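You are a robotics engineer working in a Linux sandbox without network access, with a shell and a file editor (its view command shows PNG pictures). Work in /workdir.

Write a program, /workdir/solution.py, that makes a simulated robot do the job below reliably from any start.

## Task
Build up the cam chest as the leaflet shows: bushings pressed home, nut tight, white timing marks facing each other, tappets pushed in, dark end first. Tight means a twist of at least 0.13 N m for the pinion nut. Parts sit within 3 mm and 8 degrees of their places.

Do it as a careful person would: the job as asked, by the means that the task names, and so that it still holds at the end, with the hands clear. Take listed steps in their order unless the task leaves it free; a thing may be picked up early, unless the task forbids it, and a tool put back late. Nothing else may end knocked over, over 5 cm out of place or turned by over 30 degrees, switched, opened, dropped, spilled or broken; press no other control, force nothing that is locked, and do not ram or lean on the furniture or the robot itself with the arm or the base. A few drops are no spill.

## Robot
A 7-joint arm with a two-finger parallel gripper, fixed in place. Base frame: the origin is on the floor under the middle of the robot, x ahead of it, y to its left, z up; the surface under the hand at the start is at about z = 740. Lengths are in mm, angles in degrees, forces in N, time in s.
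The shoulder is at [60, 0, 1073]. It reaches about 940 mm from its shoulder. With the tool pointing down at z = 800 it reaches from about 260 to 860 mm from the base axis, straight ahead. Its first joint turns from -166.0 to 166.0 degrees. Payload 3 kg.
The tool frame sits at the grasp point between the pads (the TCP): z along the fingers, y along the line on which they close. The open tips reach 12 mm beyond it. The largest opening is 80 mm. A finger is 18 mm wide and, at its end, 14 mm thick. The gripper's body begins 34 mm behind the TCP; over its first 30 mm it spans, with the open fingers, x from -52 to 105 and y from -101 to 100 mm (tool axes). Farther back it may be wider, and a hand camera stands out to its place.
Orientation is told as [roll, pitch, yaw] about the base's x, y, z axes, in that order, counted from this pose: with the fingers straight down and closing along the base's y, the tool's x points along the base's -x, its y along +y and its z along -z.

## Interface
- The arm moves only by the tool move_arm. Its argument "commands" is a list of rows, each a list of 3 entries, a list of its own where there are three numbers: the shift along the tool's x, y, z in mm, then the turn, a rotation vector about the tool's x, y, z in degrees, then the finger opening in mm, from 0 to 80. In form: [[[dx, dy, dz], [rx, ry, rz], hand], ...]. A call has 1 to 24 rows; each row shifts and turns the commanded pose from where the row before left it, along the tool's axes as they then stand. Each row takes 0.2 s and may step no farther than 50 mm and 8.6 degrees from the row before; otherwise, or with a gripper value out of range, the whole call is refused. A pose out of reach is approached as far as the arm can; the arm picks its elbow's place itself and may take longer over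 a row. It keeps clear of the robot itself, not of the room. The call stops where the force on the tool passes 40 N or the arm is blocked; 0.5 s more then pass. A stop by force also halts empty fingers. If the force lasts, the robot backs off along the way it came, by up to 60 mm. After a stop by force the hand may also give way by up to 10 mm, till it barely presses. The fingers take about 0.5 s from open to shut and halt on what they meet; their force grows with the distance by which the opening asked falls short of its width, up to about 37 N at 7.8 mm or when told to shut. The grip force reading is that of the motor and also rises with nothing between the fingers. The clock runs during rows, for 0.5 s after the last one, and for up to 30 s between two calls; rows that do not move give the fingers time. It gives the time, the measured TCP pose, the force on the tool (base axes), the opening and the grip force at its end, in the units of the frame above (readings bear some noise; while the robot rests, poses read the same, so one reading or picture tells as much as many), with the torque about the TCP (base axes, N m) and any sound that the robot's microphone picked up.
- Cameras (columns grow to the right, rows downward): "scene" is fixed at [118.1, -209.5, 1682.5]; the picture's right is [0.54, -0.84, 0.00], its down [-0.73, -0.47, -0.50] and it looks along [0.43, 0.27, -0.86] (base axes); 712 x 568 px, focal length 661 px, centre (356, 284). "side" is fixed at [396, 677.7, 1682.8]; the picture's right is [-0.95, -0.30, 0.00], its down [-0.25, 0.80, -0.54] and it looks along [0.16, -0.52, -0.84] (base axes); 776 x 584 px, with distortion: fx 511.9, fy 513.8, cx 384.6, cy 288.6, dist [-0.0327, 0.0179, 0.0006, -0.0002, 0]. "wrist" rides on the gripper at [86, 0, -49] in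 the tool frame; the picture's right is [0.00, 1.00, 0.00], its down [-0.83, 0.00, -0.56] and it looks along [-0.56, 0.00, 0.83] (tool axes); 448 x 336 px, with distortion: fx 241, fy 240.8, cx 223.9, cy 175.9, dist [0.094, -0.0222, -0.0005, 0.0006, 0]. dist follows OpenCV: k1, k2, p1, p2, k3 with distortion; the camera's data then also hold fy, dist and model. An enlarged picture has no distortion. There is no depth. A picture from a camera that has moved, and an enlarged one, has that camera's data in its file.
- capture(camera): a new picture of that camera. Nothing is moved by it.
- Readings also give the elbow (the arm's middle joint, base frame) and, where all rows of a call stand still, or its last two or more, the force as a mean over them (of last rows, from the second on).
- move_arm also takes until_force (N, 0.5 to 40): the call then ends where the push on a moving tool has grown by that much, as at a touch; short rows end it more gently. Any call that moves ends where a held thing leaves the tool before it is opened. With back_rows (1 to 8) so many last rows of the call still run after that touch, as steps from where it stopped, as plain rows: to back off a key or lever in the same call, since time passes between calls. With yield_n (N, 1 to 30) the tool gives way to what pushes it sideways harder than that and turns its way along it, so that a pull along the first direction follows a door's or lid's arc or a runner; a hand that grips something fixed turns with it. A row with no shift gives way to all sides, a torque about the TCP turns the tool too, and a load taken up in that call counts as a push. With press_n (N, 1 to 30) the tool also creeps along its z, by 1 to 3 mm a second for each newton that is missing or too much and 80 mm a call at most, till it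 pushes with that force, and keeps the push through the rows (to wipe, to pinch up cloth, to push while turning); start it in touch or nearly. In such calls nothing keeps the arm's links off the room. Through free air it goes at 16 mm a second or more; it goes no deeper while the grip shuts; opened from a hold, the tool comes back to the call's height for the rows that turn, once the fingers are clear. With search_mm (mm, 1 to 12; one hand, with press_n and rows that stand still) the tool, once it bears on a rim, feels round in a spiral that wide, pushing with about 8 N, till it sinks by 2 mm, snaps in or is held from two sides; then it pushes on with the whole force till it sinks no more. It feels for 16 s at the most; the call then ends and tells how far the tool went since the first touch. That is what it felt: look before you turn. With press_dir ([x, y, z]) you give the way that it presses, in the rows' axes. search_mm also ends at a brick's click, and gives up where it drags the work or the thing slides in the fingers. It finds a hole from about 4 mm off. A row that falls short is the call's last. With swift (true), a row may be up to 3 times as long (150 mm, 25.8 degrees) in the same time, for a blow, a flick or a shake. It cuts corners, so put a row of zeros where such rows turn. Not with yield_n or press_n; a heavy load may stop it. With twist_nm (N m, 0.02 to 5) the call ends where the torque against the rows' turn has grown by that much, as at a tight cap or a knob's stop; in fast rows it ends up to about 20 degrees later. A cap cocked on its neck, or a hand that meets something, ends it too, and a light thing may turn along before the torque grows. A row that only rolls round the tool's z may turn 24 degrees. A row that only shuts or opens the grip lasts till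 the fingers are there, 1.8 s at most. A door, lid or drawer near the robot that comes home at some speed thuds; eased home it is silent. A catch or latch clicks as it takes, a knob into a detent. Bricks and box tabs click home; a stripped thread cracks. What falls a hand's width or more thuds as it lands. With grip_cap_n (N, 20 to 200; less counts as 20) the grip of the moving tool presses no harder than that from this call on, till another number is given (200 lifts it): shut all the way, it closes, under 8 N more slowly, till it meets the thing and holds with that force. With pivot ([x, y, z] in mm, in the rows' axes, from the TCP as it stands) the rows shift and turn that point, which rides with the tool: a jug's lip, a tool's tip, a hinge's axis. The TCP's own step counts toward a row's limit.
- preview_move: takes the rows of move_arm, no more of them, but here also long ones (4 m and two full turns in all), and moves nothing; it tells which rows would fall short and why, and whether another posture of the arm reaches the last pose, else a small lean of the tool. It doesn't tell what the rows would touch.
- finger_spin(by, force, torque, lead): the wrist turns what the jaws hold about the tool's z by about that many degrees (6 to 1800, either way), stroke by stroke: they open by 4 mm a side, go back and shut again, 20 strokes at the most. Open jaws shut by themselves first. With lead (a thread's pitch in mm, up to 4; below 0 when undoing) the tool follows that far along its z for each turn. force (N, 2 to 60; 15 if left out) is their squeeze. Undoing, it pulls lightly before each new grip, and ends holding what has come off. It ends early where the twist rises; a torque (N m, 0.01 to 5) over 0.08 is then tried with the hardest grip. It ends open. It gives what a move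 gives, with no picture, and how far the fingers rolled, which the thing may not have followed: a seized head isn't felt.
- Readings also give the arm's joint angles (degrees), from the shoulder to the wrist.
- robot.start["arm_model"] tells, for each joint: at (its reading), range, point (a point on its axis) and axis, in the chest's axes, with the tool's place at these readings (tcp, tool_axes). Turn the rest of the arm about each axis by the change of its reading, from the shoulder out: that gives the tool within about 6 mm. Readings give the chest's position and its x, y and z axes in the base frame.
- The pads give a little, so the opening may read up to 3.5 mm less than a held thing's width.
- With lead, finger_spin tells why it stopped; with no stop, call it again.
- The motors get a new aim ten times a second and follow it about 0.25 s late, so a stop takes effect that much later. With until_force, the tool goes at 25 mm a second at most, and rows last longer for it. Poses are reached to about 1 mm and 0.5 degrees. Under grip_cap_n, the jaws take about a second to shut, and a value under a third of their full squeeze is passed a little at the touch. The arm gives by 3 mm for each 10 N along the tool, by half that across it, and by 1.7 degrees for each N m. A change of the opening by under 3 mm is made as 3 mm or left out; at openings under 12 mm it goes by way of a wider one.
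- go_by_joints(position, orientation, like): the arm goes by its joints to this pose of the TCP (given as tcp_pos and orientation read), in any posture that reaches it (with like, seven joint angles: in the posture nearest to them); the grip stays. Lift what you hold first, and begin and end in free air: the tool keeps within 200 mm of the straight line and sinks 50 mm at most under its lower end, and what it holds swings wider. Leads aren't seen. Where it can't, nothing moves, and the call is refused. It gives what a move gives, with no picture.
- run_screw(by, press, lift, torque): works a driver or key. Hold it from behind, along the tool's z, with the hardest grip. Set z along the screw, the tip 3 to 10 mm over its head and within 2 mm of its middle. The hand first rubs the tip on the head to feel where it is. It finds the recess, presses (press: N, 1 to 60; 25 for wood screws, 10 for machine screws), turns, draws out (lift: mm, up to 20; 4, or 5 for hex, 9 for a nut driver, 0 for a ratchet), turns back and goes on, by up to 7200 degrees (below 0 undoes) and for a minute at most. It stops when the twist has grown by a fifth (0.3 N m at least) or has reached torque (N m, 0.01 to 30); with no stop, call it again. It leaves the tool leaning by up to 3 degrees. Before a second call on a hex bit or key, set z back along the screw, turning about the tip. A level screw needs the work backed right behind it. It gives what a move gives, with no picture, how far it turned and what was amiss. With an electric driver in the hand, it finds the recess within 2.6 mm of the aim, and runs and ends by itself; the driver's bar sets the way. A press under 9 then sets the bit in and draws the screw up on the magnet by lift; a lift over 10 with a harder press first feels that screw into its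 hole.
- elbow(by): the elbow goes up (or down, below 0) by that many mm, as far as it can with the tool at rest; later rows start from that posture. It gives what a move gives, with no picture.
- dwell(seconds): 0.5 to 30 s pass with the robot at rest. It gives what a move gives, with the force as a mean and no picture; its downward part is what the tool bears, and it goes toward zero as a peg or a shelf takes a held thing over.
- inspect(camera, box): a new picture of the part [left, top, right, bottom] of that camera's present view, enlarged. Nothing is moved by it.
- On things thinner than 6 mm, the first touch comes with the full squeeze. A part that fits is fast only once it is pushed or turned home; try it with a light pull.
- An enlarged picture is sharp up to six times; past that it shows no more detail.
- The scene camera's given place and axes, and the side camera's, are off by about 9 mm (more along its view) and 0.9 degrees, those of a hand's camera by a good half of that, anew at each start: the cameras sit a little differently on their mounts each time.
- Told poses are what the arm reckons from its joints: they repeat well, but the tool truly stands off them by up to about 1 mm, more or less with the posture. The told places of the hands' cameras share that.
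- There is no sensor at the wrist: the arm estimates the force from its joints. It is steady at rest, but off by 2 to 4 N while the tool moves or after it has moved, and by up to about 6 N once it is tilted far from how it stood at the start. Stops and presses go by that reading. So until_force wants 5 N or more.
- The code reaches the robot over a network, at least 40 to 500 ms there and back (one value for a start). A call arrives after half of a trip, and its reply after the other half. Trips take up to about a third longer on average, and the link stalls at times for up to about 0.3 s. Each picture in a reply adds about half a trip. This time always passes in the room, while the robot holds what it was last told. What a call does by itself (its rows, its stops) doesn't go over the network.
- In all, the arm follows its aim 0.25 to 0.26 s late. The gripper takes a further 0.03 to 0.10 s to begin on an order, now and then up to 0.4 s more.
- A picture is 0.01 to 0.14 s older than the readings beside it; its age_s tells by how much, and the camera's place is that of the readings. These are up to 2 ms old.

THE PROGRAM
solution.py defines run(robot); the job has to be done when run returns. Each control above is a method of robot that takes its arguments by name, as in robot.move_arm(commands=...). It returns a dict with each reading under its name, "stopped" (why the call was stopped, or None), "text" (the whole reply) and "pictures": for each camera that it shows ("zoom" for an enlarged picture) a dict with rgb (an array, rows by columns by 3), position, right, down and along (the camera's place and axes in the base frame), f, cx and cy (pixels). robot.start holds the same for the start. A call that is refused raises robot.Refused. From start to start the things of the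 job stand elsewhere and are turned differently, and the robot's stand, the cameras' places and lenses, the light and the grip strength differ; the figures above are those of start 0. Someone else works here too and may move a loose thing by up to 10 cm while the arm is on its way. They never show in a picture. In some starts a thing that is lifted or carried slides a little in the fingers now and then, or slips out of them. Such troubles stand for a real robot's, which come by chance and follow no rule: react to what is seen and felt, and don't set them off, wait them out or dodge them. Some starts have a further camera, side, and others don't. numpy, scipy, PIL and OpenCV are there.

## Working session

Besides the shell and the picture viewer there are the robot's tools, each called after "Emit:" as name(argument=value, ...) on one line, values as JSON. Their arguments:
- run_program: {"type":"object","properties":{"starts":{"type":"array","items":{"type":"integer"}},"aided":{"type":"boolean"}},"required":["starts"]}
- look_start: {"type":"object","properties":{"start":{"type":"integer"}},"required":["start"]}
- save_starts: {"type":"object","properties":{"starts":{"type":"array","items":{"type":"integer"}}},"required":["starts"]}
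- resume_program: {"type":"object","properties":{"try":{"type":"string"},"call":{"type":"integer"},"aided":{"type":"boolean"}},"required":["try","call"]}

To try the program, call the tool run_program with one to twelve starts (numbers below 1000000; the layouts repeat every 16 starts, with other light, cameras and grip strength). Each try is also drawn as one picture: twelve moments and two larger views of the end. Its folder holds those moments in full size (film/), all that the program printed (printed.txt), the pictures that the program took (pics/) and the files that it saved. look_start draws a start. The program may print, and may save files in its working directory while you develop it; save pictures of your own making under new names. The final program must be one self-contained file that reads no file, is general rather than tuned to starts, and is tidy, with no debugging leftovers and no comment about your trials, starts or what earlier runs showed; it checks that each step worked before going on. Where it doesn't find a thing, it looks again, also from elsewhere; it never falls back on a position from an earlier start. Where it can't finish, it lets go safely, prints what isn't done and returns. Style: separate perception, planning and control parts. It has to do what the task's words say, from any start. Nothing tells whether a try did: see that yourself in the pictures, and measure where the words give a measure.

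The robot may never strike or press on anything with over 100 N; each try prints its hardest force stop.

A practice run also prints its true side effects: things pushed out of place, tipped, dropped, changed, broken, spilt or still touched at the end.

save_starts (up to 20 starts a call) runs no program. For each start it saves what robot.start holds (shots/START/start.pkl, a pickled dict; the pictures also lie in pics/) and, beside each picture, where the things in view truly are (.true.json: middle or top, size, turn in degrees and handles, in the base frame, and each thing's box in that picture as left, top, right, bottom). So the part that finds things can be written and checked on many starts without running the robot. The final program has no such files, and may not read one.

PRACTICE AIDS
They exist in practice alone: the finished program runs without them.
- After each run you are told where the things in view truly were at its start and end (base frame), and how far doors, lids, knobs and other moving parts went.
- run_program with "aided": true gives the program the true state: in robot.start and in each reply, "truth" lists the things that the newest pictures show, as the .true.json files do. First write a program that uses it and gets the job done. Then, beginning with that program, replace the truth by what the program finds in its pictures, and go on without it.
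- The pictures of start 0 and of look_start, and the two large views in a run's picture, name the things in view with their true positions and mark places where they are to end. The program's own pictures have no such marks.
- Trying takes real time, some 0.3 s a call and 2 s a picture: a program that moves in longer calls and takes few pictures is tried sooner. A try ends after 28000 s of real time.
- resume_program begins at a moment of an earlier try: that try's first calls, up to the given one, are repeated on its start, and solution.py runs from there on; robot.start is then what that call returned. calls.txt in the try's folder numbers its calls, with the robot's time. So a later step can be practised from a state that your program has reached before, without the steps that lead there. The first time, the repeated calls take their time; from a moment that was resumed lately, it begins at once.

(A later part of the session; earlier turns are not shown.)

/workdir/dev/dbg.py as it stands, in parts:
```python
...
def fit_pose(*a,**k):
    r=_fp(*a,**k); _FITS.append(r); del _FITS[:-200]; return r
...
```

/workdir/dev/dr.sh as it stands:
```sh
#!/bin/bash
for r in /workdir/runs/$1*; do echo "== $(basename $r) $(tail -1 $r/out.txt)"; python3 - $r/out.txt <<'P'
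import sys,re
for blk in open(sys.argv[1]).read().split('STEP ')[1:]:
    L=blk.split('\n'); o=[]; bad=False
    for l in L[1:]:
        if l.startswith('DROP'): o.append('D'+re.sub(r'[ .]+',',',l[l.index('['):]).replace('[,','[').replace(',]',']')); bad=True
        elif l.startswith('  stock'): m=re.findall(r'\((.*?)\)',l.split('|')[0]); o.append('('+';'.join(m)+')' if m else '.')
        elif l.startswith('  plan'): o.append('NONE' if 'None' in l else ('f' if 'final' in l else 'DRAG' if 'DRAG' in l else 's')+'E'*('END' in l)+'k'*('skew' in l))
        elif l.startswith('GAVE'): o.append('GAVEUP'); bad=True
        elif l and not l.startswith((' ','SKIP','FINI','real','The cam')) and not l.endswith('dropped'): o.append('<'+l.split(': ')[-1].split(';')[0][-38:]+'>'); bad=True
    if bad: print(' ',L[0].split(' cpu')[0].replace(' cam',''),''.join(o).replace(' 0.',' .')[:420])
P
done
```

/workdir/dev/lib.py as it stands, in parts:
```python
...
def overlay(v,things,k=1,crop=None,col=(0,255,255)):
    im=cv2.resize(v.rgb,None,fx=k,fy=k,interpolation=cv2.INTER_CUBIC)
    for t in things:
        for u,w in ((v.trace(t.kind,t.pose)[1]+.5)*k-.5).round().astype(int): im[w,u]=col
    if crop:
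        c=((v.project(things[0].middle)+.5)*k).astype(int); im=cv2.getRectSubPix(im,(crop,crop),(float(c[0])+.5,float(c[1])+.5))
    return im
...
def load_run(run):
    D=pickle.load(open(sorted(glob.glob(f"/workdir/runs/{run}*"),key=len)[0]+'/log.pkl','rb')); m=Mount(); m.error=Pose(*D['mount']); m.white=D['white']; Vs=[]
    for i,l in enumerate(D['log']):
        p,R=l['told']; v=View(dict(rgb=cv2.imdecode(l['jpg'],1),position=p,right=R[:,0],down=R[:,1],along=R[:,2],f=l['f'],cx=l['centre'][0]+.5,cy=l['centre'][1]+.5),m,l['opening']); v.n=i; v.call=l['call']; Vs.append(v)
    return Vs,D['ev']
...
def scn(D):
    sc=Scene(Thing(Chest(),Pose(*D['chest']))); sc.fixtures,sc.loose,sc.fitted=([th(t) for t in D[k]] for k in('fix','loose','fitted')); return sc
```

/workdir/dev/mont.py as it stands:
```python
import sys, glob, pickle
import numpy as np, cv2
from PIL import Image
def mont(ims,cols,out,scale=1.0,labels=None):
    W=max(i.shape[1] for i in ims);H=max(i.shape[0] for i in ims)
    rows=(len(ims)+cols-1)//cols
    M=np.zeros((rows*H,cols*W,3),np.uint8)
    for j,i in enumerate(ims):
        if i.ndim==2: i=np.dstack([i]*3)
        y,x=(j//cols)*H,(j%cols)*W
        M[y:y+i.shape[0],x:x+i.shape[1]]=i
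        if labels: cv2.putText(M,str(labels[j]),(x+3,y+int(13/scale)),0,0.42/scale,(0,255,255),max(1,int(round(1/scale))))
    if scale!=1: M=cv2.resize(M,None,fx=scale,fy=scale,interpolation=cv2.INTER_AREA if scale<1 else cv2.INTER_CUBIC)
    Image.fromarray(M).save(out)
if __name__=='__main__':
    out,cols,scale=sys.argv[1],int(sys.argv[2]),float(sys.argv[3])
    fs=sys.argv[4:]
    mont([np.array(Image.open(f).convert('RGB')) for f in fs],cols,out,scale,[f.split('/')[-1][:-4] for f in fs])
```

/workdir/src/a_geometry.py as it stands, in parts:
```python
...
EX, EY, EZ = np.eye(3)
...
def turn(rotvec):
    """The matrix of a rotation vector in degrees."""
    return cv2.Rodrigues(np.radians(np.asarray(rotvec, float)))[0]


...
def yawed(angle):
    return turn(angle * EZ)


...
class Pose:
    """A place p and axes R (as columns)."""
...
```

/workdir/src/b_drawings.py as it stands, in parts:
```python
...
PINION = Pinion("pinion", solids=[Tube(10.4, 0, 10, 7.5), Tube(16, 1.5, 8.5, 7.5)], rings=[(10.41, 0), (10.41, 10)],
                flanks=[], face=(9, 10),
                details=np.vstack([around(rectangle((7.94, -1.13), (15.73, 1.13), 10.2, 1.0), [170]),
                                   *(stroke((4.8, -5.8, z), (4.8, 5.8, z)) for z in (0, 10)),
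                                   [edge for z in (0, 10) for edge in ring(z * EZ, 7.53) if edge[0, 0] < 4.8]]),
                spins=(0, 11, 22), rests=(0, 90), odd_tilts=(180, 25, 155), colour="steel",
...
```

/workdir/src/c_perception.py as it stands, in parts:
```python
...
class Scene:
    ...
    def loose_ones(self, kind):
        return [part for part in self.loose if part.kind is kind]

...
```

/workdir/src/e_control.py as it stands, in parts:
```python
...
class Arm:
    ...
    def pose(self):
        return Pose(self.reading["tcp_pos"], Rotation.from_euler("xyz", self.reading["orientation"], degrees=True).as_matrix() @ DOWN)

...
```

Emit:
run_program(starts=[48,49,50,52,53,55,56,57,58,63], aided=true)

```text
start 48: the program ran to its end; ended at 2232 s after 928 calls; force stops 0; side effects: cc cam1 is still touched; picture: runs/016_start48/film.png
truly, at the start (base frame, mm): red cam gear middle [596.0, 278.0, 781.0], turned -45.0 degrees; yellow cam gear middle [473.0, 156.0, 776.0], turned -32.0 degrees; green cam gear middle [680.0, 372.0, 776.0], turned -14.0 degrees; blue cam gear middle [455.0, 285.0, 763.0], turned -122.0 degrees; oil pump worm middle [793.0, -172.0, 755.0], turned -21.0 degrees; pinion gear middle [440.0, -195.0, 745.0], turned -166.0 degrees; tappet middle [514.0, -142.0, 768.0], turned -81.0 degrees; brass shim middle [616.0, -136.0, 757.0], turned -90.0 degrees; tappet middle [521.0, -187.0, 768.0], turned -81.0 degrees; brass shim middle [616.0, -182.0, 757.0], turned -90.0 degrees; tappet middle [528.0, -233.0, 768.0], turned -81.0 degrees; brass shim middle [616.0, -228.0, 757.0], turned -90.0 degrees; tappet middle [535.0, -278.0, 768.0], turned -81.0 degrees; brass shim middle [616.0, -274.0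, 757.0], turned -90.0 degrees; bronze bushing middle [586.0, 560.0, 750.0], turned -21.0 degrees; bronze bushing middle [394.0, 430.0, 750.0], turned 93.0 degrees
truly, at the end (base frame, mm): red cam gear middle [602.0, 149.0, 865.0], turned -89.0 degrees; yellow cam gear middle [580.0, 98.0, 807.0], turned -90.0 degrees; green cam gear middle [390.0, 441.0, 776.0], turned 159.0 degrees; blue cam gear middle [455.0, 285.0, 763.0], turned -122.0 degrees; oil pump worm middle [911.0, -59.0, 756.0], turned -84.0 degrees; pinion gear middle [440.0, -195.0, 745.0], turned -166.0 degrees; tappet middle [514.0, -142.0, 768.0], turned -81.0 degrees; brass shim middle [616.0, -136.0, 757.0], turned -90.0 degrees; tappet middle [521.0, -187.0, 768.0], turned -81.0 degrees; brass shim middle [616.0, -182.0, 757.0], turned -90.0 degrees; tappet middle [528.0, -233.0, 768.0], turned -81.0 degrees; brass shim middle [616.0, -228.0, 757.0], turned -90.0 degrees; tappet middle [535.0, -278.0, 768.0], turned -81.0 degrees; brass shim middle [616.0, -274.0, 757.0], turned -90.0 degrees; bronze bushing middle [580.0, 98.0, 778.0], turned 60.0 degrees; bronze bushing middle [601.0, 149.0, 778.0], turned 151.0 degrees

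start 49: the program ran to its end; ended at 2995 s after 2013 calls; force stops 0; side effects: none; picture: runs/016_start49/film.png
truly, at the start (base frame, mm): red cam gear middle [794.0, 343.0, 776.0], turned -145.0 degrees; yellow cam gear middle [556.0, 488.0, 776.0], turned -129.0 degrees; green cam gear middle [488.0, 51.0, 776.0], turned 120.0 degrees; blue cam gear middle [363.0, 390.0, 776.0], turned -128.0 degrees; oil pump worm middle [724.0, -41.0, 755.0], turned 129.0 degrees; pinion gear middle [804.0, -279.0, 745.0], turned -39.0 degrees; tappet middle [464.0, -180.0, 768.0], turned -104.0 degrees; brass shim middle [572.0, -202.0, 757.0], turned -101.0 degrees; tappet middle [452.0, -225.0, 768.0], turned -104.0 degrees; brass shim middle [563.0, -247.0, 757.0], turned -101.0 degrees; tappet middle [441.0, -269.0, 768.0], turned -104.0 degrees; brass shim middle [555.0, -292.0, 757.0], turned -101.0 degrees; tappet middle [429.0, -314.0, 768.0], turned -104.0 degrees; brass shim middle [546.0, -338.0, 757.0], turned -101.0 degrees; bronze bushing middle [432.0, 314.0, 750.0], turned -54.0 degrees; bronze bushing middle [668.0, 388.0, 758.0], turned 142.0 degrees
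truly, at the end (base frame, mm): red cam gear middle [601.0, 99.0, 807.0], turned -90.0 degrees; yellow cam gear middle [580.0, 48.0, 807.0], turned -90.0 degrees; green cam gear middle [580.0, -8.0, 807.0], turned -90.0 degrees; blue cam gear middle [601.0, -60.0, 807.0], turned -90.0 degrees; oil pump worm middle [621.0, 41.0, 795.0], turned -81.0 degrees; pinion gear middle [410.0, 250.0, 745.0], turned 124.0 degrees; tappet middle [464.0, -180.0, 768.0], turned -104.0 degrees; brass shim middle [601.0, 100.0, 823.0], turned -91.0 degrees; tappet middle [452.0, -225.0, 768.0], turned -104.0 degrees; brass shim middle [635.0, -23.0, 781.0], turned 111.0 degrees; tappet middle [441.0, -269.0, 768.0], turned -104.0 degrees; brass shim middle [555.0, -292.0, 757.0], turned -101.0 degrees; tappet middle [429.0, -314.0, 768.0], turned -104.0 degrees; brass shim middle [546.0, -338.0, 757.0], turned -101.0 degrees; bronze bushing middle [601.0, 99.0, 778.0], turned 117.0 degrees; bronze bushing middle [580.0, -8.0, 778.0], turned 151.0 degrees

start 50: the program ran to its end; ended at 3072 s after 2003 calls; force stops 0; side effects: none; picture: runs/016_start50/film.png
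truly, at the start (base frame, mm): red cam gear middle [472.0, 93.0, 776.0], turned -72.0 degrees; yellow cam gear middle [330.0, 279.0, 776.0], turned 107.0 degrees; green cam gear middle [474.0, 248.0, 776.0], turned -1.0 degrees; blue cam gear middle [435.0, -9.0, 776.0], turned 88.0 degrees; oil pump worm middle [715.0, -22.0, 755.0], turned -13.0 degrees; pinion gear middle [843.0, -153.0, 745.0], turned 149.0 degrees; tappet middle [436.0, -100.0, 768.0], turned -100.0 degrees; brass shim middle [563.0, -123.0, 757.0], turned -99.0 degrees; tappet middle [429.0, -145.0, 768.0], turned -100.0 degrees; brass shim middle [556.0, -169.0, 757.0], turned -99.0 degrees; tappet middle [421.0, -191.0, 768.0], turned -100.0 degrees; brass shim middle [548.0, -214.0, 757.0], turned -99.0 degrees; tappet middle [413.0, -236.0, 768.0], turned -100.0 degrees; brass shim middle [541.0, -260.0, 757.0], turned -99.0 degrees; bronze bushing middle [730.0, 221.0, 750.0], turned 123.0 degrees; bronze bushing middle [612.0, 549.0, 750.0], turned -80.0 degrees
truly, at the end (base frame, mm): red cam gear middle [602.0, 149.0, 807.0], turned -92.0 degrees; yellow cam gear middle [580.0, 98.0, 807.0], turned -90.0 degrees; green cam gear middle [580.0, 42.0, 807.0], turned -90.0 degrees; blue cam gear middle [601.0, -9.0, 807.0], turned -92.0 degrees; oil pump worm middle [622.0, 91.0, 795.0], turned 171.0 degrees; pinion gear middle [390.0, 420.0, 745.0], turned -111.0 degrees; tappet middle [561.0, 166.0, 797.0], turned -113.0 degrees; brass shim middle [602.0, 149.0, 823.0], turned 30.0 degrees; tappet middle [396.0, 125.0, 750.0], turned -109.0 degrees; brass shim middle [580.0, 98.0, 823.0], turned -100.0 degrees; tappet middle [421.0, -190.0, 768.0], turned -100.0 degrees; brass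 shim middle [580.0, 43.0, 823.0], turned -160.0 degrees; tappet middle [413.0, -235.0, 768.0], turned -100.0 degrees; brass shim middle [601.0, -9.0, 823.0], turned -175.0 degrees; bronze bushing middle [580.0, 98.0, 778.0], turned -32.0 degrees; bronze bushing middle [580.0, 42.0, 778.0], turned 10.0 degrees

start 52: the program ran to its end; ended at 2026 s after 907 calls; force stops 0; side effects: none; picture: runs/016_start52/film.png
truly, at the start (base frame, mm): red cam gear middle [750.0, -370.0, 776.0], turned 60.0 degrees; yellow cam gear middle [458.0, -145.0, 776.0], turned 137.0 degrees; green cam gear middle [821.0, -248.0, 776.0], turned 127.0 degrees; blue cam gear middle [417.0, -238.0, 776.0], turned -110.0 degrees; oil pump worm middle [225.0, -363.0, 755.0], turned 107.0 degrees; pinion gear middle [95.0, -506.0, 745.0], turned 32.0 degrees; tappet middle [197.0, -556.0, 768.0], turned -132.0 degrees; brass shim middle [269.0, -602.0, 757.0], turned -135.0 degrees; tappet middle [166.0, -590.0, 768.0], turned -132.0 degrees; brass shim middle [236.0, -635.0, 757.0], turned -135.0 degrees; tappet middle [135.0, -624.0, 768.0], turned -132.0 degrees; brass shim middle [204.0, -668.0, 757.0], turned -135.0 degrees; tappet middle [104.0, -658.0, 768.0], turned -132.0 degrees; brass shim middle [171.0, -700.0, 757.0], turned -135.0 degrees; bronze bushing middle [507.0, -79.0, 750.0], turned 24.0 degrees; bronze bushing middle [652.0, -70.0, 750.0], turned 10.0 degrees
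truly, at the end (base frame, mm): red cam gear middle [460.0, -390.0, 807.0], turned -135.0 degrees; yellow cam gear middle [409.0, -412.0, 807.0], turned -135.0 degrees; green cam gear middle [370.0, -451.0, 807.0], turned -134.0 degrees; blue cam gear middle [348.0, -502.0, 807.0], turned -135.0 degrees; oil pump worm middle [432.0, -446.0, 795.0], turned -107.0 degrees; pinion gear middle [433.0, -446.0, 816.0], turned -136.0 degrees; tappet middle [197.0, -556.0, 768.0], turned -132.0 degrees; brass shim middle [459.0, -391.0, 823.0], turned 72.0 degrees; tappet middle [166.0, -590.0, 768.0], turned -132.0 degrees; brass shim middle [426.0, -479.0, 781.0], turned 167.0 degrees; tappet middle [135.0, -624.0, 768.0], turned -132.0 degrees; brass shim middle [204.0, -668.0, 757.0], turned -135.0 degrees; tappet middle [104.0, -658.0, 768.0], turned -132.0 degrees; brass shim middle [171.0, -700.0, 757.0], turned -135.0 degrees; bronze bushing middle [460.0, -390.0, 778.0], turned 88.0 degrees; bronze bushing middle [409.0, -412.0, 778.0], turned 79.0 degrees

start 53: the program ran to its end; ended at 2882 s after 1921 calls; force stops 0; side effects: none; picture: runs/016_start53/film.png
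truly, at the start (base frame, mm): red cam gear middle [745.0, 143.0, 776.0], turned -107.0 degrees; yellow cam gear middle [570.0, 341.0, 776.0], turned -158.0 degrees; green cam gear middle [473.0, -27.0, 776.0], turned 81.0 degrees; blue cam gear middle [481.0, -182.0, 776.0], turned 76.0 degrees; oil pump worm middle [459.0, -400.0, 755.0], turned 122.0 degrees; pinion gear middle [680.0, -439.0, 753.0], turned 141.0 degrees; tappet middle [535.0, -336.0, 768.0], turned -90.0 degrees; brass shim middle [616.0, -336.0, 757.0], turned -90.0 degrees; tappet middle [535.0, -382.0, 768.0], turned -90.0 degrees; brass shim middle [616.0, -382.0, 757.0], turned -90.0 degrees; tappet middle [535.0, -428.0, 768.0], turned -90.0 degrees; brass shim middle [616.0, -428.0, 757.0], turned -90.0 degrees; tappet middle [535.0, -474.0, 768.0], turned -90.0 degrees; brass shim middle [616.0, -474.0, 757.0], turned -90.0 degrees; bronze bushing middle [700.0, 54.0, 750.0], turned 33.0 degrees; bronze bushing middle [673.0, 227.0, 758.0], turned -22.0 degrees
truly, at the end (base frame, mm):

start 55: the program ran to its end; ended at 1863 s after 818 calls; force stops 0; side effects: none; picture: runs/016_start55/film.png
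truly, at the start (base frame, mm): red cam gear middle [478.0, 112.0, 776.0], turned -174.0 degrees; yellow cam gear middle [349.0, 163.0, 776.0], turned -79.0 degrees; green cam gear middle [616.0, 241.0, 781.0], turned -39.0 degrees; blue cam gear middle [788.0, 432.0, 776.0], turned -32.0 degrees; oil pump worm middle [814.0, -139.0, 755.0], turned 110.0 degrees; pinion gear middle [721.0, -30.0, 745.0], turned -173.0 degrees; tappet middle [460.0, -40.0, 768.0], turned -123.0 degrees; brass shim middle [573.0, -146.0, 757.0], turned -94.0 degrees; tappet middle [435.0, -79.0, 768.0], turned -123.0 degrees; brass shim middle [570.0, -192.0, 757.0], turned -94.0 degrees; tappet middle [411.0, -118.0, 768.0], turned -123.0 degrees; brass shim middle [566.0, -238.0, 757.0], turned -94.0 degrees; tappet middle [386.0, -157.0, 768.0], turned -123.0 degrees; brass shim middle [562.0, -283.0, 757.0], turned -94.0 degrees; bronze bushing middle [453.0, 527.0, 750.0], turned 85.0 degrees; bronze bushing middle [531.0, 433.0, 758.0], turned -159.0 degrees
truly, at the end (base frame, mm):

start 56: the program ran to its end; ended at 2619 s after 1218 calls; force stops 0; side effects: none; picture: runs/016_start56/film.png
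truly, at the start (base frame, mm): red cam gear middle [620.0, 175.0, 781.0], turned -50.0 degrees; yellow cam gear middle [712.0, 228.0, 776.0], turned -166.0 degrees; green cam gear middle [409.0, 213.0, 776.0], turned 146.0 degrees; blue cam gear middle [367.0, 84.0, 776.0], turned 47.0 degrees; oil pump worm middle [410.0, -293.0, 755.0], turned -163.0 degrees; pinion gear middle [728.0, -273.0, 745.0], turned 54.0 degrees; tappet middle [535.0, -236.0, 768.0], turned -90.0 degrees; brass shim middle [608.0, -218.0, 757.0], turned -90.0 degrees; tappet middle [535.0, -282.0, 768.0], turned -90.0 degrees; brass shim middle [608.0, -264.0, 757.0], turned -90.0 degrees; tappet middle [535.0, -328.0, 768.0], turned -90.0 degrees; brass shim middle [608.0, -310.0, 757.0], turned -90.0 degrees; tappet middle [535.0, -374.0, 768.0], turned -90.0 degrees; brass shim middle [609.0, -356.0, 757.0], turned -90.0 degrees; bronze bushing middle [519.0, 437.0, 750.0], turned 84.0 degrees; bronze bushing middle [800.0, 297.0, 750.0], turned -83.0 degrees
truly, at the end (base frame, mm): red cam gear middle [602.0, 49.0, 807.0], turned -88.0 degrees; yellow cam gear middle [580.0, -2.0, 807.0], turned -90.0 degrees; green cam gear middle [580.0, -58.0, 807.0], turned -92.0 degrees; blue cam gear middle [601.0, -109.0, 807.0], turned -90.0 degrees; oil pump worm middle [622.0, -9.0, 795.0], turned -45.0 degrees; pinion gear middle [622.0, -10.0, 816.0], turned -91.0 degrees; tappet middle [364.0, 252.0, 750.0], turned 107.0 degrees; brass shim middle [602.0, 49.0, 823.0], turned 149.0 degrees; tappet middle [561.0, 66.0, 797.0], turned -113.0 degrees; brass shim middle [580.0, -2.0, 823.0], turned -11.0 degrees; tappet middle [540.0, 15.0, 797.0], turned -112.0 degrees; brass shim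 middle [580.0, -58.0, 823.0], turned 0.0 degrees; tappet middle [463.0, -87.0, 750.0], turned 54.0 degrees; brass shim middle [602.0, -110.0, 823.0], turned 20.0 degrees; bronze bushing middle [601.0, -109.0, 778.0], turned 4.0 degrees; bronze bushing middle [601.0, 49.0, 778.0], turned -57.0 degrees

start 57: the program ran to its end; ended at 2090 s after 1024 calls; force stops 0; side effects: cc tappet1 is still touched; picture: runs/016_start57/film.png
truly, at the start (base frame, mm): red cam gear middle [655.0, 32.0, 772.0], turned 151.0 degrees; yellow cam gear middle [477.0, 64.0, 763.0], turned 97.0 degrees; green cam gear middle [734.0, 142.0, 776.0], turned 139.0 degrees; blue cam gear middle [404.0, 94.0, 776.0], turned 103.0 degrees; oil pump worm middle [429.0, -243.0, 755.0], turned -17.0 degrees; pinion gear middle [698.0, -311.0, 753.0], turned 148.0 degrees; tappet middle [543.0, -311.0, 768.0], turned -91.0 degrees; brass shim middle [616.0, -336.0, 757.0], turned -90.0 degrees; tappet middle [542.0, -357.0, 768.0], turned -91.0 degrees; brass shim middle [616.0, -382.0, 757.0], turned -90.0 degrees; tappet middle [540.0, -403.0, 768.0], turned -91.0 degrees; brass shim middle [616.0, -428.0, 757.0], turned -90.0 degrees; tappet middle [539.0, -449.0, 768.0], turned -91.0 degrees; brass shim middle [616.0, -474.0, 757.0], turned -90.0 degrees; bronze bushing middle [568.0, 293.0, 750.0], turned -9.0 degrees; bronze bushing middle [697.0, 244.0, 758.0], turned 75.0 degrees
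truly, at the end (base frame, mm): red cam gear middle [602.0, -51.0, 807.0], turned -92.0 degrees; yellow cam gear middle [580.0, -102.0, 807.0], turned -89.0 degrees; green cam gear middle [580.0, -158.0, 807.0], turned -90.0 degrees; blue cam gear middle [602.0, -209.0, 807.0], turned -90.0 degrees; oil pump worm middle [621.0, -109.0, 795.0], turned 127.0 degrees; pinion gear middle [621.0, -110.0, 816.0], turned -90.0 degrees; tappet middle [543.0, -311.0, 846.0], turned -91.0 degrees; brass shim middle [601.0, -51.0, 823.0], turned 121.0 degrees; tappet middle [561.0, -34.0, 797.0], turned -113.0 degrees; brass shim middle [613.0, -240.0, 781.0], turned -149.0 degrees; tappet middle [540.0, -85.0, 797.0], turned -113.0 degrees; brass shim middle [580.0, -103.0, 823.0], turned -49.0 degrees; tappet middle [539.0, -450.0, 768.0], turned -91.0 degrees; brass shim middle [580.0, -158.0, 823.0], turned -88.0 degrees; bronze bushing middle [601.0, -51.0, 778.0], turned 31.0 degrees; bronze bushing middle [601.0, -209.0, 778.0], turned -139.0 degrees

start 58: the program ran to its end; ended at 1524 s after 882 calls; force stops 0; side effects: none; picture: runs/016_start58/film.png
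truly, at the start (base frame, mm): red cam gear middle [476.0, 79.0, 776.0], turned 164.0 degrees; yellow cam gear middle [693.0, 139.0, 763.0], turned 121.0 degrees; green cam gear middle [350.0, 120.0, 776.0], turned 98.0 degrees; blue cam gear middle [594.0, 440.0, 776.0], turned 40.0 degrees; oil pump worm middle [398.0, -354.0, 755.0], turned 123.0 degrees; pinion gear middle [787.0, -314.0, 745.0], turned 80.0 degrees; tappet middle [452.0, -129.0, 768.0], turned -78.0 degrees; brass shim middle [595.0, -234.0, 757.0], turned -103.0 degrees; tappet middle [462.0, -174.0, 768.0], turned -78.0 degrees; brass shim middle [585.0, -278.0, 757.0], turned -103.0 degrees; tappet middle [472.0, -219.0, 768.0], turned -78.0 degrees; brass shim middle [575.0, -323.0, 757.0], turned -103.0 degrees; tappet middle [481.0, -264.0, 768.0], turned -78.0 degrees; brass shim middle [564.0, -368.0, 757.0], turned -103.0 degrees; bronze bushing middle [697.0, 241.0, 750.0], turned 126.0 degrees; bronze bushing middle [465.0, 272.0, 750.0], turned 19.0 degrees
truly, at the end (base frame, mm): red cam gear middle [602.0, 49.0, 807.0], turned -89.0 degrees; yellow cam gear middle [580.0, -2.0, 807.0], turned -89.0 degrees; green cam gear middle [580.0, -58.0, 807.0], turned -90.0 degrees; blue cam gear middle [602.0, -109.0, 807.0], turned -90.0 degrees; oil pump worm middle [621.0, -10.0, 795.0], turned 173.0 degrees; pinion gear middle [621.0, -10.0, 816.0], turned -90.0 degrees; tappet middle [561.0, 66.0, 797.0], turned -113.0 degrees; brass shim middle [601.0, 50.0, 823.0], turned -101.0 degrees; tappet middle [540.0, 15.0, 797.0], turned -113.0 degrees; brass shim middle [580.0, -3.0, 823.0], turned 155.0 degrees; tappet middle [561.0, -126.0, 797.0], turned -68.0 degrees; brass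 shim middle [580.0, -58.0, 823.0], turned -78.0 degrees; tappet middle [540.0, -75.0, 797.0], turned -68.0 degrees; brass shim middle [601.0, -109.0, 823.0], turned 20.0 degrees; bronze bushing middle [580.0, -2.0, 778.0], turned 179.0 degrees; bronze bushing middle [601.0, 49.0, 778.0], turned 171.0 degrees

start 63: the program ran to its end; ended at 2085 s after 791 calls; force stops 0; side effects: cc cam2 on the floor; picture: runs/016_start63/film.png
truly, at the start (base frame, mm): red cam gear middle [746.0, 252.0, 776.0], turned -110.0 degrees; yellow cam gear middle [587.0, 439.0, 776.0], turned 56.0 degrees; green cam gear middle [684.0, 184.0, 763.0], turned 167.0 degrees; blue cam gear middle [458.0, 428.0, 776.0], turned -162.0 degrees; oil pump worm middle [714.0, -438.0, 753.0], turned 174.0 degrees; pinion gear middle [719.0, -346.0, 753.0], turned 34.0 degrees; tappet middle [496.0, -271.0, 768.0], turned -101.0 degrees; brass shim middle [602.0, -252.0, 757.0], turned -86.0 degrees; tappet middle [487.0, -316.0, 768.0], turned -101.0 degrees; brass shim middle [604.0, -298.0, 757.0], turned -86.0 degrees; tappet middle [478.0, -362.0, 768.0], turned -101.0 degrees; brass shim middle [607.0, -344.0, 757.0], turned -86.0 degrees; tappet middle [469.0, -407.0, 768.0], turned -101.0 degrees; brass shim middle [610.0, -390.0, 757.0], turned -86.0 degrees; bronze bushing middle [580.0, 349.0, 758.0], turned -6.0 degrees; bronze bushing middle [387.0, 134.0, 750.0], turned 111.0 degrees
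truly, at the end (base frame, mm): red cam gear middle [746.0, 252.0, 776.0], turned -110.0 degrees; yellow cam gear middle [297.0, -207.0, 24.0], turned -145.0 degrees; green cam gear middle [684.0, 184.0, 763.0], turned 167.0 degrees; blue cam gear middle [458.0, 428.0, 776.0], turned -162.0 degrees; oil pump worm middle [621.0, -9.0, 795.0], turned 129.0 degrees; pinion gear middle [621.0, -10.0, 816.0], turned -90.0 degrees; tappet middle [496.0, -271.0, 768.0], turned -101.0 degrees; brass shim middle [602.0, -252.0, 757.0], turned -86.0 degrees; tappet middle [487.0, -316.0, 768.0], turned -101.0 degrees; brass shim middle [604.0, -298.0, 757.0], turned -86.0 degrees; tappet middle [478.0, -362.0, 768.0], turned -101.0 degrees; brass shim middle [607.0, -344.0, 757.0], turned -86.0 degrees; tappet middle [469.0, -407.0, 768.0], turned -101.0 degrees; brass shim middle [610.0, -390.0, 757.0], turned -86.0 degrees; bronze bushing middle [580.0, -58.0, 778.0], turned -76.0 degrees; bronze bushing middle [601.0, 49.0, 778.0], turned -121.0 degrees
```

```bash
cd /workdir; dev/dr.sh 016
```

```text
== 016_start48 real 4503 cpu 1127 clock 2232
  red bushing fD[-21,182,104](-42,210,31 t0 .71)f
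  green bushing s(-187,373,9 t0 .65)f<the held thing left the tool>(-127,313,9 t0 .70)f
  worm f<the held thing left the tool>................(87,-435,44 t95 .47)s<the worm isn't where it was>.........................NONE....................NONEGAVEUP
  red gear fD[15,208,75](15,207,40 t0 .66)f<Traceback (most recent call last):><dev time cap>
== 016_start49 real 4552 cpu 358 clock 2995
  red bushing fD[-31,155,106](-54,185,31 t0 .70)f
  blue bushing fD[22,-79,96]
  worm fD[144,-61,85](143,-60,15 t0 .66)f
  pinion sD[-100,236,213](-120,214,4 t0 .50)f<the pinion doesn't go in>(-170,230,4 t0 .47)f<the pinion doesn't go in>(-169,230,4 t0 .48)f<the pinion doesn't go in>(-171,230,4 t0 .48)f<the pinion doesn't go in>(-170,229,4 t0 .46)f<the pinion doesn't go in>(-169,230,4 t0 .47)f<the pinion doesn't go in>(-169,230,4 t0 .46)f<the pinion doesn't go in>(-169,230,4 t0 .46)f<the pinion doesn't go in>(-169,229,4 t0 .46)f<the pinion does
  green gear fD[-92,31,129](-108,35,24 t59 .50)f<it found no way there>
  blue gear fD[-55,198,162](-98,240,23 t61 .41)f<the held thing left the tool>....(-233,253,24 t59 .57)f
  red shim fD[-8,-221,117](-7,-221,17 t0 .64)f
  yellow shim fD[11,9,134]..(55,-42,41 t0 .71)DRAG<Traceback (most recent call last):><dev time cap>
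== 016_start50 real 4501 cpu 381 clock 3072
  yellow bushing f<the held thing left the tool>(150,151,9 t0 .71)f
  blue bushing s<the held thing left the tool>(-193,358,9 t180 .68)s<the held thing left the tool>(94,-402,12 t76 .58)s(-192,353,9 t0 .68)f
  worm fD[126,-82,88](133,-89,15 t0 .71)f
  pinion sD[220,-25,246]...(143,-71,16 t90 .42)s(-188,346,15 t89 .50)s(31,-333,5 t0 .51)f<the pinion doesn't go in>(-189,352,4 t0 .50)f<the pinion doesn't go in>(-190,351,4 t0 .51)ff<the pinion doesn't go in>(-190,349,4 t0 .54)f<the pinion doesn't go in>(-190,350,4 t0 .46)f<the held thing left the tool>(-21,180,26 t0 .47)f<the pinion doesn't go in>(-188,350,4 t0 .53)f<the pinion doesn't go in>(-191,348,4 t0 .48)f<the pinion d
  red gear fD[-85,34,134](-102,8,24 t59 .59)f
  green gear fD[-7,11,161]..(-21,44,109 t22 .47)f
  red shim fD[22,-42,128](-9,-87,80 t18 .75)f
  yellow shim f<the held thing left the tool>(-24,-238,16 t0 .70)fD[-22,-225,120](-23,-235,16 t0 .74)f
  green shim fD[-31,-284,89](-31,-283,16 t0 .69)f
  blue shim fD[18,-165,109](-8,-204,14 t19 .49)f<the held thing left the tool>(-7,-204,14 t25 .68)f
  yellow tappet fD[-79,50,111]<Traceback (most recent call last):><dev time cap>
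== 016_start52 real 4515 cpu 1051 clock 2026
  blue bushing sD[-190,370,117](-203,418,9 t180 .70)s(-185,376,12 t74 .60)s(-191,372,9 t0 .72)f
  worm fD[-164,-68,65](-164,-67,15 t0 .74)f
  red gear fD[212,298,99](211,298,36 t0 .68)f
  green gear fD[146,172,132].......(192,15,30 t135 .44)sk(-166,-331,30 t135 .48)s<the green cam gear isn't where it was>(-176,-342,30 t135 .52)sk<it found no way there>(-169,-335,24 t59 .61)f
  red shim fD[22,86,139].(55,43,39 t11 .50)NONE(36,-344,17 t0 .72)(36,-298,17 t0 .72)(36,-251,17 t0 .69)(56,43,41 t0 .73)DRAG(62,38,41 t0 .73)DRAG(65,14,41 t0 .72)DRAG<s met something on the way to the shim>(65,14,41 t0 .77)DRAG(65,15,41 t0 .69)DRAG(70,-14,41 t0 .74)DRAG(64,-8,41 t0 .76)DRAG(70,-24,41 t0 .71)f
  yellow shim fD[27,-30,129](60,-7,40 t0 .75)DRAG<Traceback (most recent call last):><dev time cap>
== 016_start53 real 4534 cpu 425 clock 2882
  red bushing fD[-115,258,97](-140,281,9 t0 .62)f
  green bushing f<the held thing left the tool>(83,310,9 t180 .58)sk<the bushing isn't where it was>(83,310,9 t180 .59)sk<the held thing left the tool>(168,302,9 t180 .43)sD[-69,-113,213]..(-278,-123,12 t76 .47)s(-152,393,9 t0 .64)f
  pinion fD[82,-30,124].(50,-23,44 t0 .52)f<the pinion doesn't go in>(-191,-330,5 t0 .56)f<the pinion doesn't go in>(-190,-330,5 t0 .57)ff<the pinion doesn't go in>(-188,-328,5 t0 .52)f<the pinion doesn't go in>(-190,-329,5 t0 .53)f<the pinion doesn't go in>(-189,-329,5 t0 .53)f<the pinion doesn't go in>(-188,-328,5 t0 .50)f<the pinion doesn't go in>(-189,-329,5 t0 .51)f<the pinion doesn't go in>(-192,-330,5 t0 .51)f<the pini
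  red gear f<the red cam gear isn't where it was>..(150,144,30 t135 .50)sk<Traceback (most recent call last):><dev time cap>
== 016_start55 real 4990 cpu 1714 clock 1862
  green bushing fD[-126,456,76](-126,455,10 t0 .66)f
  nut sD[156,-233,266](162,-216,5 t0 .48)f
  red gear fD[-87,46,132]...(-185,-109,30 t136 .43)sk.................NONE...(-162,333,31 t136 .45)s<the red cam gear isn't where it was>(-161,335,30 t135 .42)s<the red cam gear isn't where it was>(-164,337,30 t135 .46)sk<the red cam gear isn't where it was>(-164,337,30 t135 .42)sk(-111,-310,24 t59 .57)f
  red shim fD[25,-78,126].(18,-113,41 t0 .61)NONE(-17,-352,17 t0 .67)(-13,-307,17 t0 .63)(-10,-261,17 t0 .71).....(18,-113,41 t0 .65)NONEGAVEUP
  yellow shim NONE<Traceback (most recent call last):><dev time cap>
== 016_start56 real 4581 cpu 824 clock 2618
  yellow bushing fD[16,50,116].(-4,49,51 t74 .66)DRAG(-8,42,51 t74 .59)s(-192,374,10 t0 .70)f
  green bushing s<the held thing left the tool>(-201,362,10 t180 .61)s<the held thing left the tool>(-284,396,10 t180 .64)s(-194,376,12 t75 .61)s(-187,373,10 t0 .72)f<the held thing left the tool>(-187,373,10 t0 .74)f
  blue bushing sD[75,398,80](106,345,14 t155 .69)s(-192,378,12 t74 .58)s(-188,373,10 t0 .71)f
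  worm fD[-170,-263,44](-170,-263,15 t0 .76)f
  pinion fD[144,-230,77](148,-239,4 t0 .61)f
  red gear fD[40,205,88](39,204,41 t0 .70)f
  blue gear fD[-76,39,154](-99,16,24 t59 .52)f
  red shim fD[28,74,137](29,46,82 t0 .74)f
  yellow shim fD[1,35,139].(12,-1,82 t0 .69)f
  red tappet fD[-68,117,136]...(-109,-57,9 t89 .65)f
  yellow tappet fD[-80,66,129]...(-188,74,9 t89 .62)f
  green tappet fD[-67,-92,109]..(-117,-56,9 t90 .61)...............<Traceback (most recent call last):><dev time cap>
== 016_start57 real 4500 cpu 982 clock 2090
  yellow bushing f<the held thing left the tool>(-2,457,9 t180 .56)f<the held thing left the tool>(85,286,9 t180 .47)f
  blue bushing sD[145,194,117](109,199,24 t59 .60)sk(-170,-333,24 t59 .50)s(-173,397,12 t76 .58)s(-166,393,9 t0 .64)f
  worm fD[-74,-74,111](-102,-92,15 t0 .64)f
  pinion fD[117,-181,67](117,-182,12 t0 .51)f
  red gear f<the red cam gear isn't where it was>(75,159,33 t36 .67)f
  blue gear fD[-176,224,135](-176,223,36 t0 .62)f
  red shim fD[26,85,138]..(34,44,82 t6 .73)f<the fingers shut to .0 mm on the shim>(25,45,82 t0 .57)f
  yellow shim f<the held thing left the tool>(34,-111,36 t31 .47)f
  green shim fD[20,-47,133]..(53,-51,41 t0 .70)DRAG(70,-27,40 t0 .69)f
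  blue shim NONE.........(33,-110,40 t0 .65)NONEGAVEUP
  green tappet f<Traceback (most recent call last):><dev time cap>
== 016_start58 real 2390 cpu 321 clock 1524
  red bushing fD[-69,243,91](-83,268,10 t0 .66)f
  yellow bushing fD[105,235,90](112,252,9 t0 .69)f
  green bushing fD[183,272,77](182,271,9 t0 .63)f
  worm fD[-182,-323,86](-181,-323,15 t0 .76)f
  pinion fD[207,-283,98](206,-283,4 t0 .63)f
  yellow gear f<it found no way there>
  green gear fD[-228,150,145](-280,162,24 t59 .51)s...(-113,-331,24 t59 .54)f
  red shim fD[15,-203,117](15,-203,17 t0 .69)f
  yellow shim fD[5,-241,118](5,-247,17 t0 .72)f<the held thing left the tool>(4,-247,17 t0 .72)f
  green shim fD[-0,-257,96](-1,-274,13 t19 .72)f
  blue shim fD[21,-79,139]
  green tappet fD[-85,-58,106]..(-242,87,10 t90 .45)f
  blue tappet sD[-164,257,84](-171,218,9 t89 .61)f
== 016_start63 real 4509 cpu 1131 clock 2084
  green bushing fD[17,302,93](16,364,21 t159 .74)s(-174,290,12 t75 .66)s<it found no way there>(-172,285,10 t0 .70)f
  blue bushing sD[44,391,111](27,459,12 t89 .56)s<it found no way there>(-171,286,10 t0 .71)f
  worm sD[36,84,194].(63,8,55 t0 .75)f
  pinion fD[140,-316,78](139,-315,12 t0 .62)f
  nut fD[-2,-56,107](-23,-82,80 t0 .78)f
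  yellow gear f<the yellow cam gear isn't where it was>(-7,490,24 t59 .56)fD[59,272,107]...................NONE...........<Traceback (most recent call last):><dev time cap>
```

```bash
cd /workdir; for s in 49 50 53; do awk '/STEP pinion/,/STEP nut/' runs/016_start$s/out.txt | grep "stock" | head -4 | cut -c1-100; done; grep -h -B3 -A4 "no way there" runs/016_start58/out.txt runs/016_start63/out.txt| sed -E 's/ +/ /g' | cut -c1-260 | head -32
```

```text
  stock [115] 3 r0 3s pini(-120,214,4 t0 0.50) | doubt
  stock [131] 3 r0 1s pini(-170,230,4 t0 0.47) | doubt
  stock [147] 3 r0 1s pini(-169,230,4 t0 0.48) | doubt
  stock [165] 3 r0 1s pini(-171,230,4 t0 0.48) | doubt
  stock [138] 3 r0 1s | doubt pini(143,-70,15 t90 0.35)
    #351 536s take_stock/look_round/travel  [696.5 -48.1 914.4] e [ 0.  -0.3  0.2] F [0.2, 0.5, 0.5]
    #353 539s take_stock/look_round/travel  [676.   26.9 914.6] e [-0.5  0.   0.4] F [0.7, -0.4, 0.2
    #355 545s take_stock/look_round/travel  [771.  -28.2 914.7] e [-0.1 -0.4  0.5] F [0.7, 0.7, -0.3
  stock [176] 3 r0 4s | doubt
  stock [176] 3 r80 3s pini(50,-23,44 t0 0.52) | doubt
  stock [192] 3 r0 0s pini(-191,-330,5 t0 0.56) | doubt
  stock [209] 3 r0 1s pini(-190,-330,5 t0 0.57) | doubt
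 #378 676s pick [717.5 148.7 803.5] e [-0. 0.8 -0.4] F [-0.1, -0.2, -4.9] op 15.6 36.0 
 #379 677s slide_in/offer/carry [718. 147.9 880. ] e [ 0.5 -0.2 -0.1] F [-1.2, -3.0, -4.0] op 15.6 36.2 
 inhand yellow cam gear 144 at [1. 0. 5.3] d [-0.2 0. 1.1] [-0.2 0.1 0.6] sup 0.52 | free [-0.3 0. 1.2] [-0.2 0.2 0.6] 0.51 14
REFUSED the robot refused a move: it found no way there; nothing moved [ 22. 53. -4. 65. -21. 89. 34.] [ -16. 23. 6. 116. 32. 70. -143.]
 #381 681s offer/carry/travel [650.5 58.9 873.5] e [ 0.3 -0.2 -0.1] F [0.6, -0.2, -4.1] op 15.6 36.5 
 #382 684s offer/carry/travel [581.1 -4.1 895.1] e [ 0.2 0.1 -0. ] F [-1.4, 0.3, -4.4] op 15.6 36.3 
 #383 685s slide_in/offer/carry [581.2 -3.9 884.5] e [0.3 0.3 0.8] F [-1.9, -0.7, -5.1] op 15.6 35.5 
 inhand yellow cam gear 145 at [1. 0. 5.3] d [-0. 0. -0.1] [ 0. -0.2 -0. ] sup 0.55 | free [ 1.1 0. -1.4] [ 0.1 -1.3 0. ] 0.60 14
--
 #197 357s pick [411.4 256.1 778.1] e [ 0.1 -0.2 0.3] F [0.1, -0.6, 0.0] op 24.8 43.8 
 #198 358s put_down/carry [411.4 255.9 819.8] e [ 0.1 -0.4 0. ] F [0.4, -2.1, 2.2] op 24.8 43.8 
 inhand bushing 101 at [ 0.7 -0. 3.5] d [-0.3 -0. 0.4] [ 0.2 0.7 -0.3] sup 0.65 | free [-1.6 -0. 1.2] [ 0.2 0.1 -0.4] 0.68 14
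REFUSED the robot refused a move: it found no way there; nothing moved [ 30. 16. 1. 139. 33. 42. 33.] [ 18. 9. 23. 146. 125. 8. -143.]
 #200 362s carry/travel [438.4 295.1 846.8] e [0.2 0.2 0.1] F [0.6, -1.3, 2.2] op 24.8 44.2 
 #201 366s carry/travel [410.4 260.7 849.4] e [ 0.3 0.2 -0.4] F [-0.1, 1.0, 0.8] op 24.8 43.7 
 #202 367s put_down/carry [410.4 260.6 786.8] e [0.3 0.1 0.4] F [0.6, -1.1, 1.8] op 24.8 44.4 
 inhand bushing 102 at [-0.5 -0. 4. ] d [-1.3 -0. 0.4] [-0. -1.5 -0. ] sup 0.71 | free [-1.3 -0. 0.4] [-0. -1.5 -0. ] 0.81 14
--
 #273 524s pick [611. 420.1 778.2] e [ 0. -0.7 -0.9] F [-0.2, -1.6, -0.6] op 25.0 43.8 
 #274 525s put_down/carry [610.8 420.7 850.2] e [-0.2 0.1 0.4] F [1.7, -0.1, 1.1] op 25.0 43.6 
 inhand bushing 121 at [-0.2 -0. 5.8] d [-0.3 -0. 0.2] [ 0.1 0.4 -0.1] sup 0.65 | free [-1.6 -0. 0.9] [-0. -0.2 0.1] 0.71 14
REFUSED the robot refused a move: it found no way there; nothing moved [23. 44. 8. 91. 44. 55. 61.] [ 21. 9. 21. 146. 124. 9. -142.]
 #276 530s carry/travel [547.2 403.6 882.1] e [0.2 0.2 0.2] F [0.1, 0.5, 4.3] op 25.0 44.3 
 #277 534s carry/travel [408.8 258.8 849.7] e [-0.2 0.1 -0.1] F [-0.6, -0.6, 0.4] op 25.0 43.8 
 #278 535s put_down/carry [409.1 259.3 787.9] e [ 0.1 0.6 -0.1] F [0.3, 1.4, -0.6] op 25.0 44.2 
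 inhand bushing 122 at [-0.3 -0. 5.7] d [-0.1 -0. -0.1] [ 0. -0.9 0. ] sup 0.74 | free [-0.8 -0. 0.5] [ 0. -0.5 0. ] 0.78 14
```

```bash
cd /workdir/dev; cat > a.py <<'E'
from lib import *
ims=[]
for run,i in (('016_start49',131),('016_start53',192),('016_start58',0)):
    Vs,E=load_run(run)
    for e,nx in zip(E,E[1:]):
        if e['ev']=='stock' and len(e['views'])==3 and e['views'][0]>=i:
            sc=scn(e['scene']); ps=scn(nx['scene']).loose_ones(PINION)
            if ps and not sc.loose_ones(PINION):
                V=[Vs[j] for j in e['views']]; p=ps[0]; ims+=[overlay(v,[p],3,330) for v in V]
                for flip in (Pose(),Pose(10*EZ,turn(180*EX))):
                    print(run,e['views'][0],[round(fit_pose(PINION,p.pose@flip@Pose(R=yawed(a)),V,(1.5,1,.7,.5,.4,.4),(4,4,4,15,15,15))[1],2) for a in np.arange(11)*360/11+(20 if flip.p[2] else 0)])
                break
mont(ims,3,'/tmp/v.png',1)
E
OMP_NUM_THREADS=1 timeout 500 python3 a.py
```

```text
016_start49 131 [0.47, 0.47, 0.52, 0.49, 0.49, 0.46, 0.45, 0.44, 0.45, 0.45, 0.46]
016_start49 131 [0.47, 0.46, 0.47, 0.47, 0.46, 0.48, 0.49, 0.5, 0.56, 0.5, 0.49]
016_start53 192 [0.56, 0.54, 0.51, 0.49, 0.5, 0.48, 0.48, 0.49, 0.49, 0.48, 0.49]
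016_start53 192 [0.53, 0.51, 0.52, 0.53, 0.51, 0.51, 0.51, 0.51, 0.53, 0.55, 0.61]
016_start58 127 [0.63, 0.52, 0.51, 0.5, 0.52, 0.51, 0.5, 0.48, 0.49, 0.5, 0.52]
016_start58 127 [0.58, 0.54, 0.53, 0.51, 0.52, 0.55, 0.52, 0.5, 0.52, 0.54, 0.58]
```

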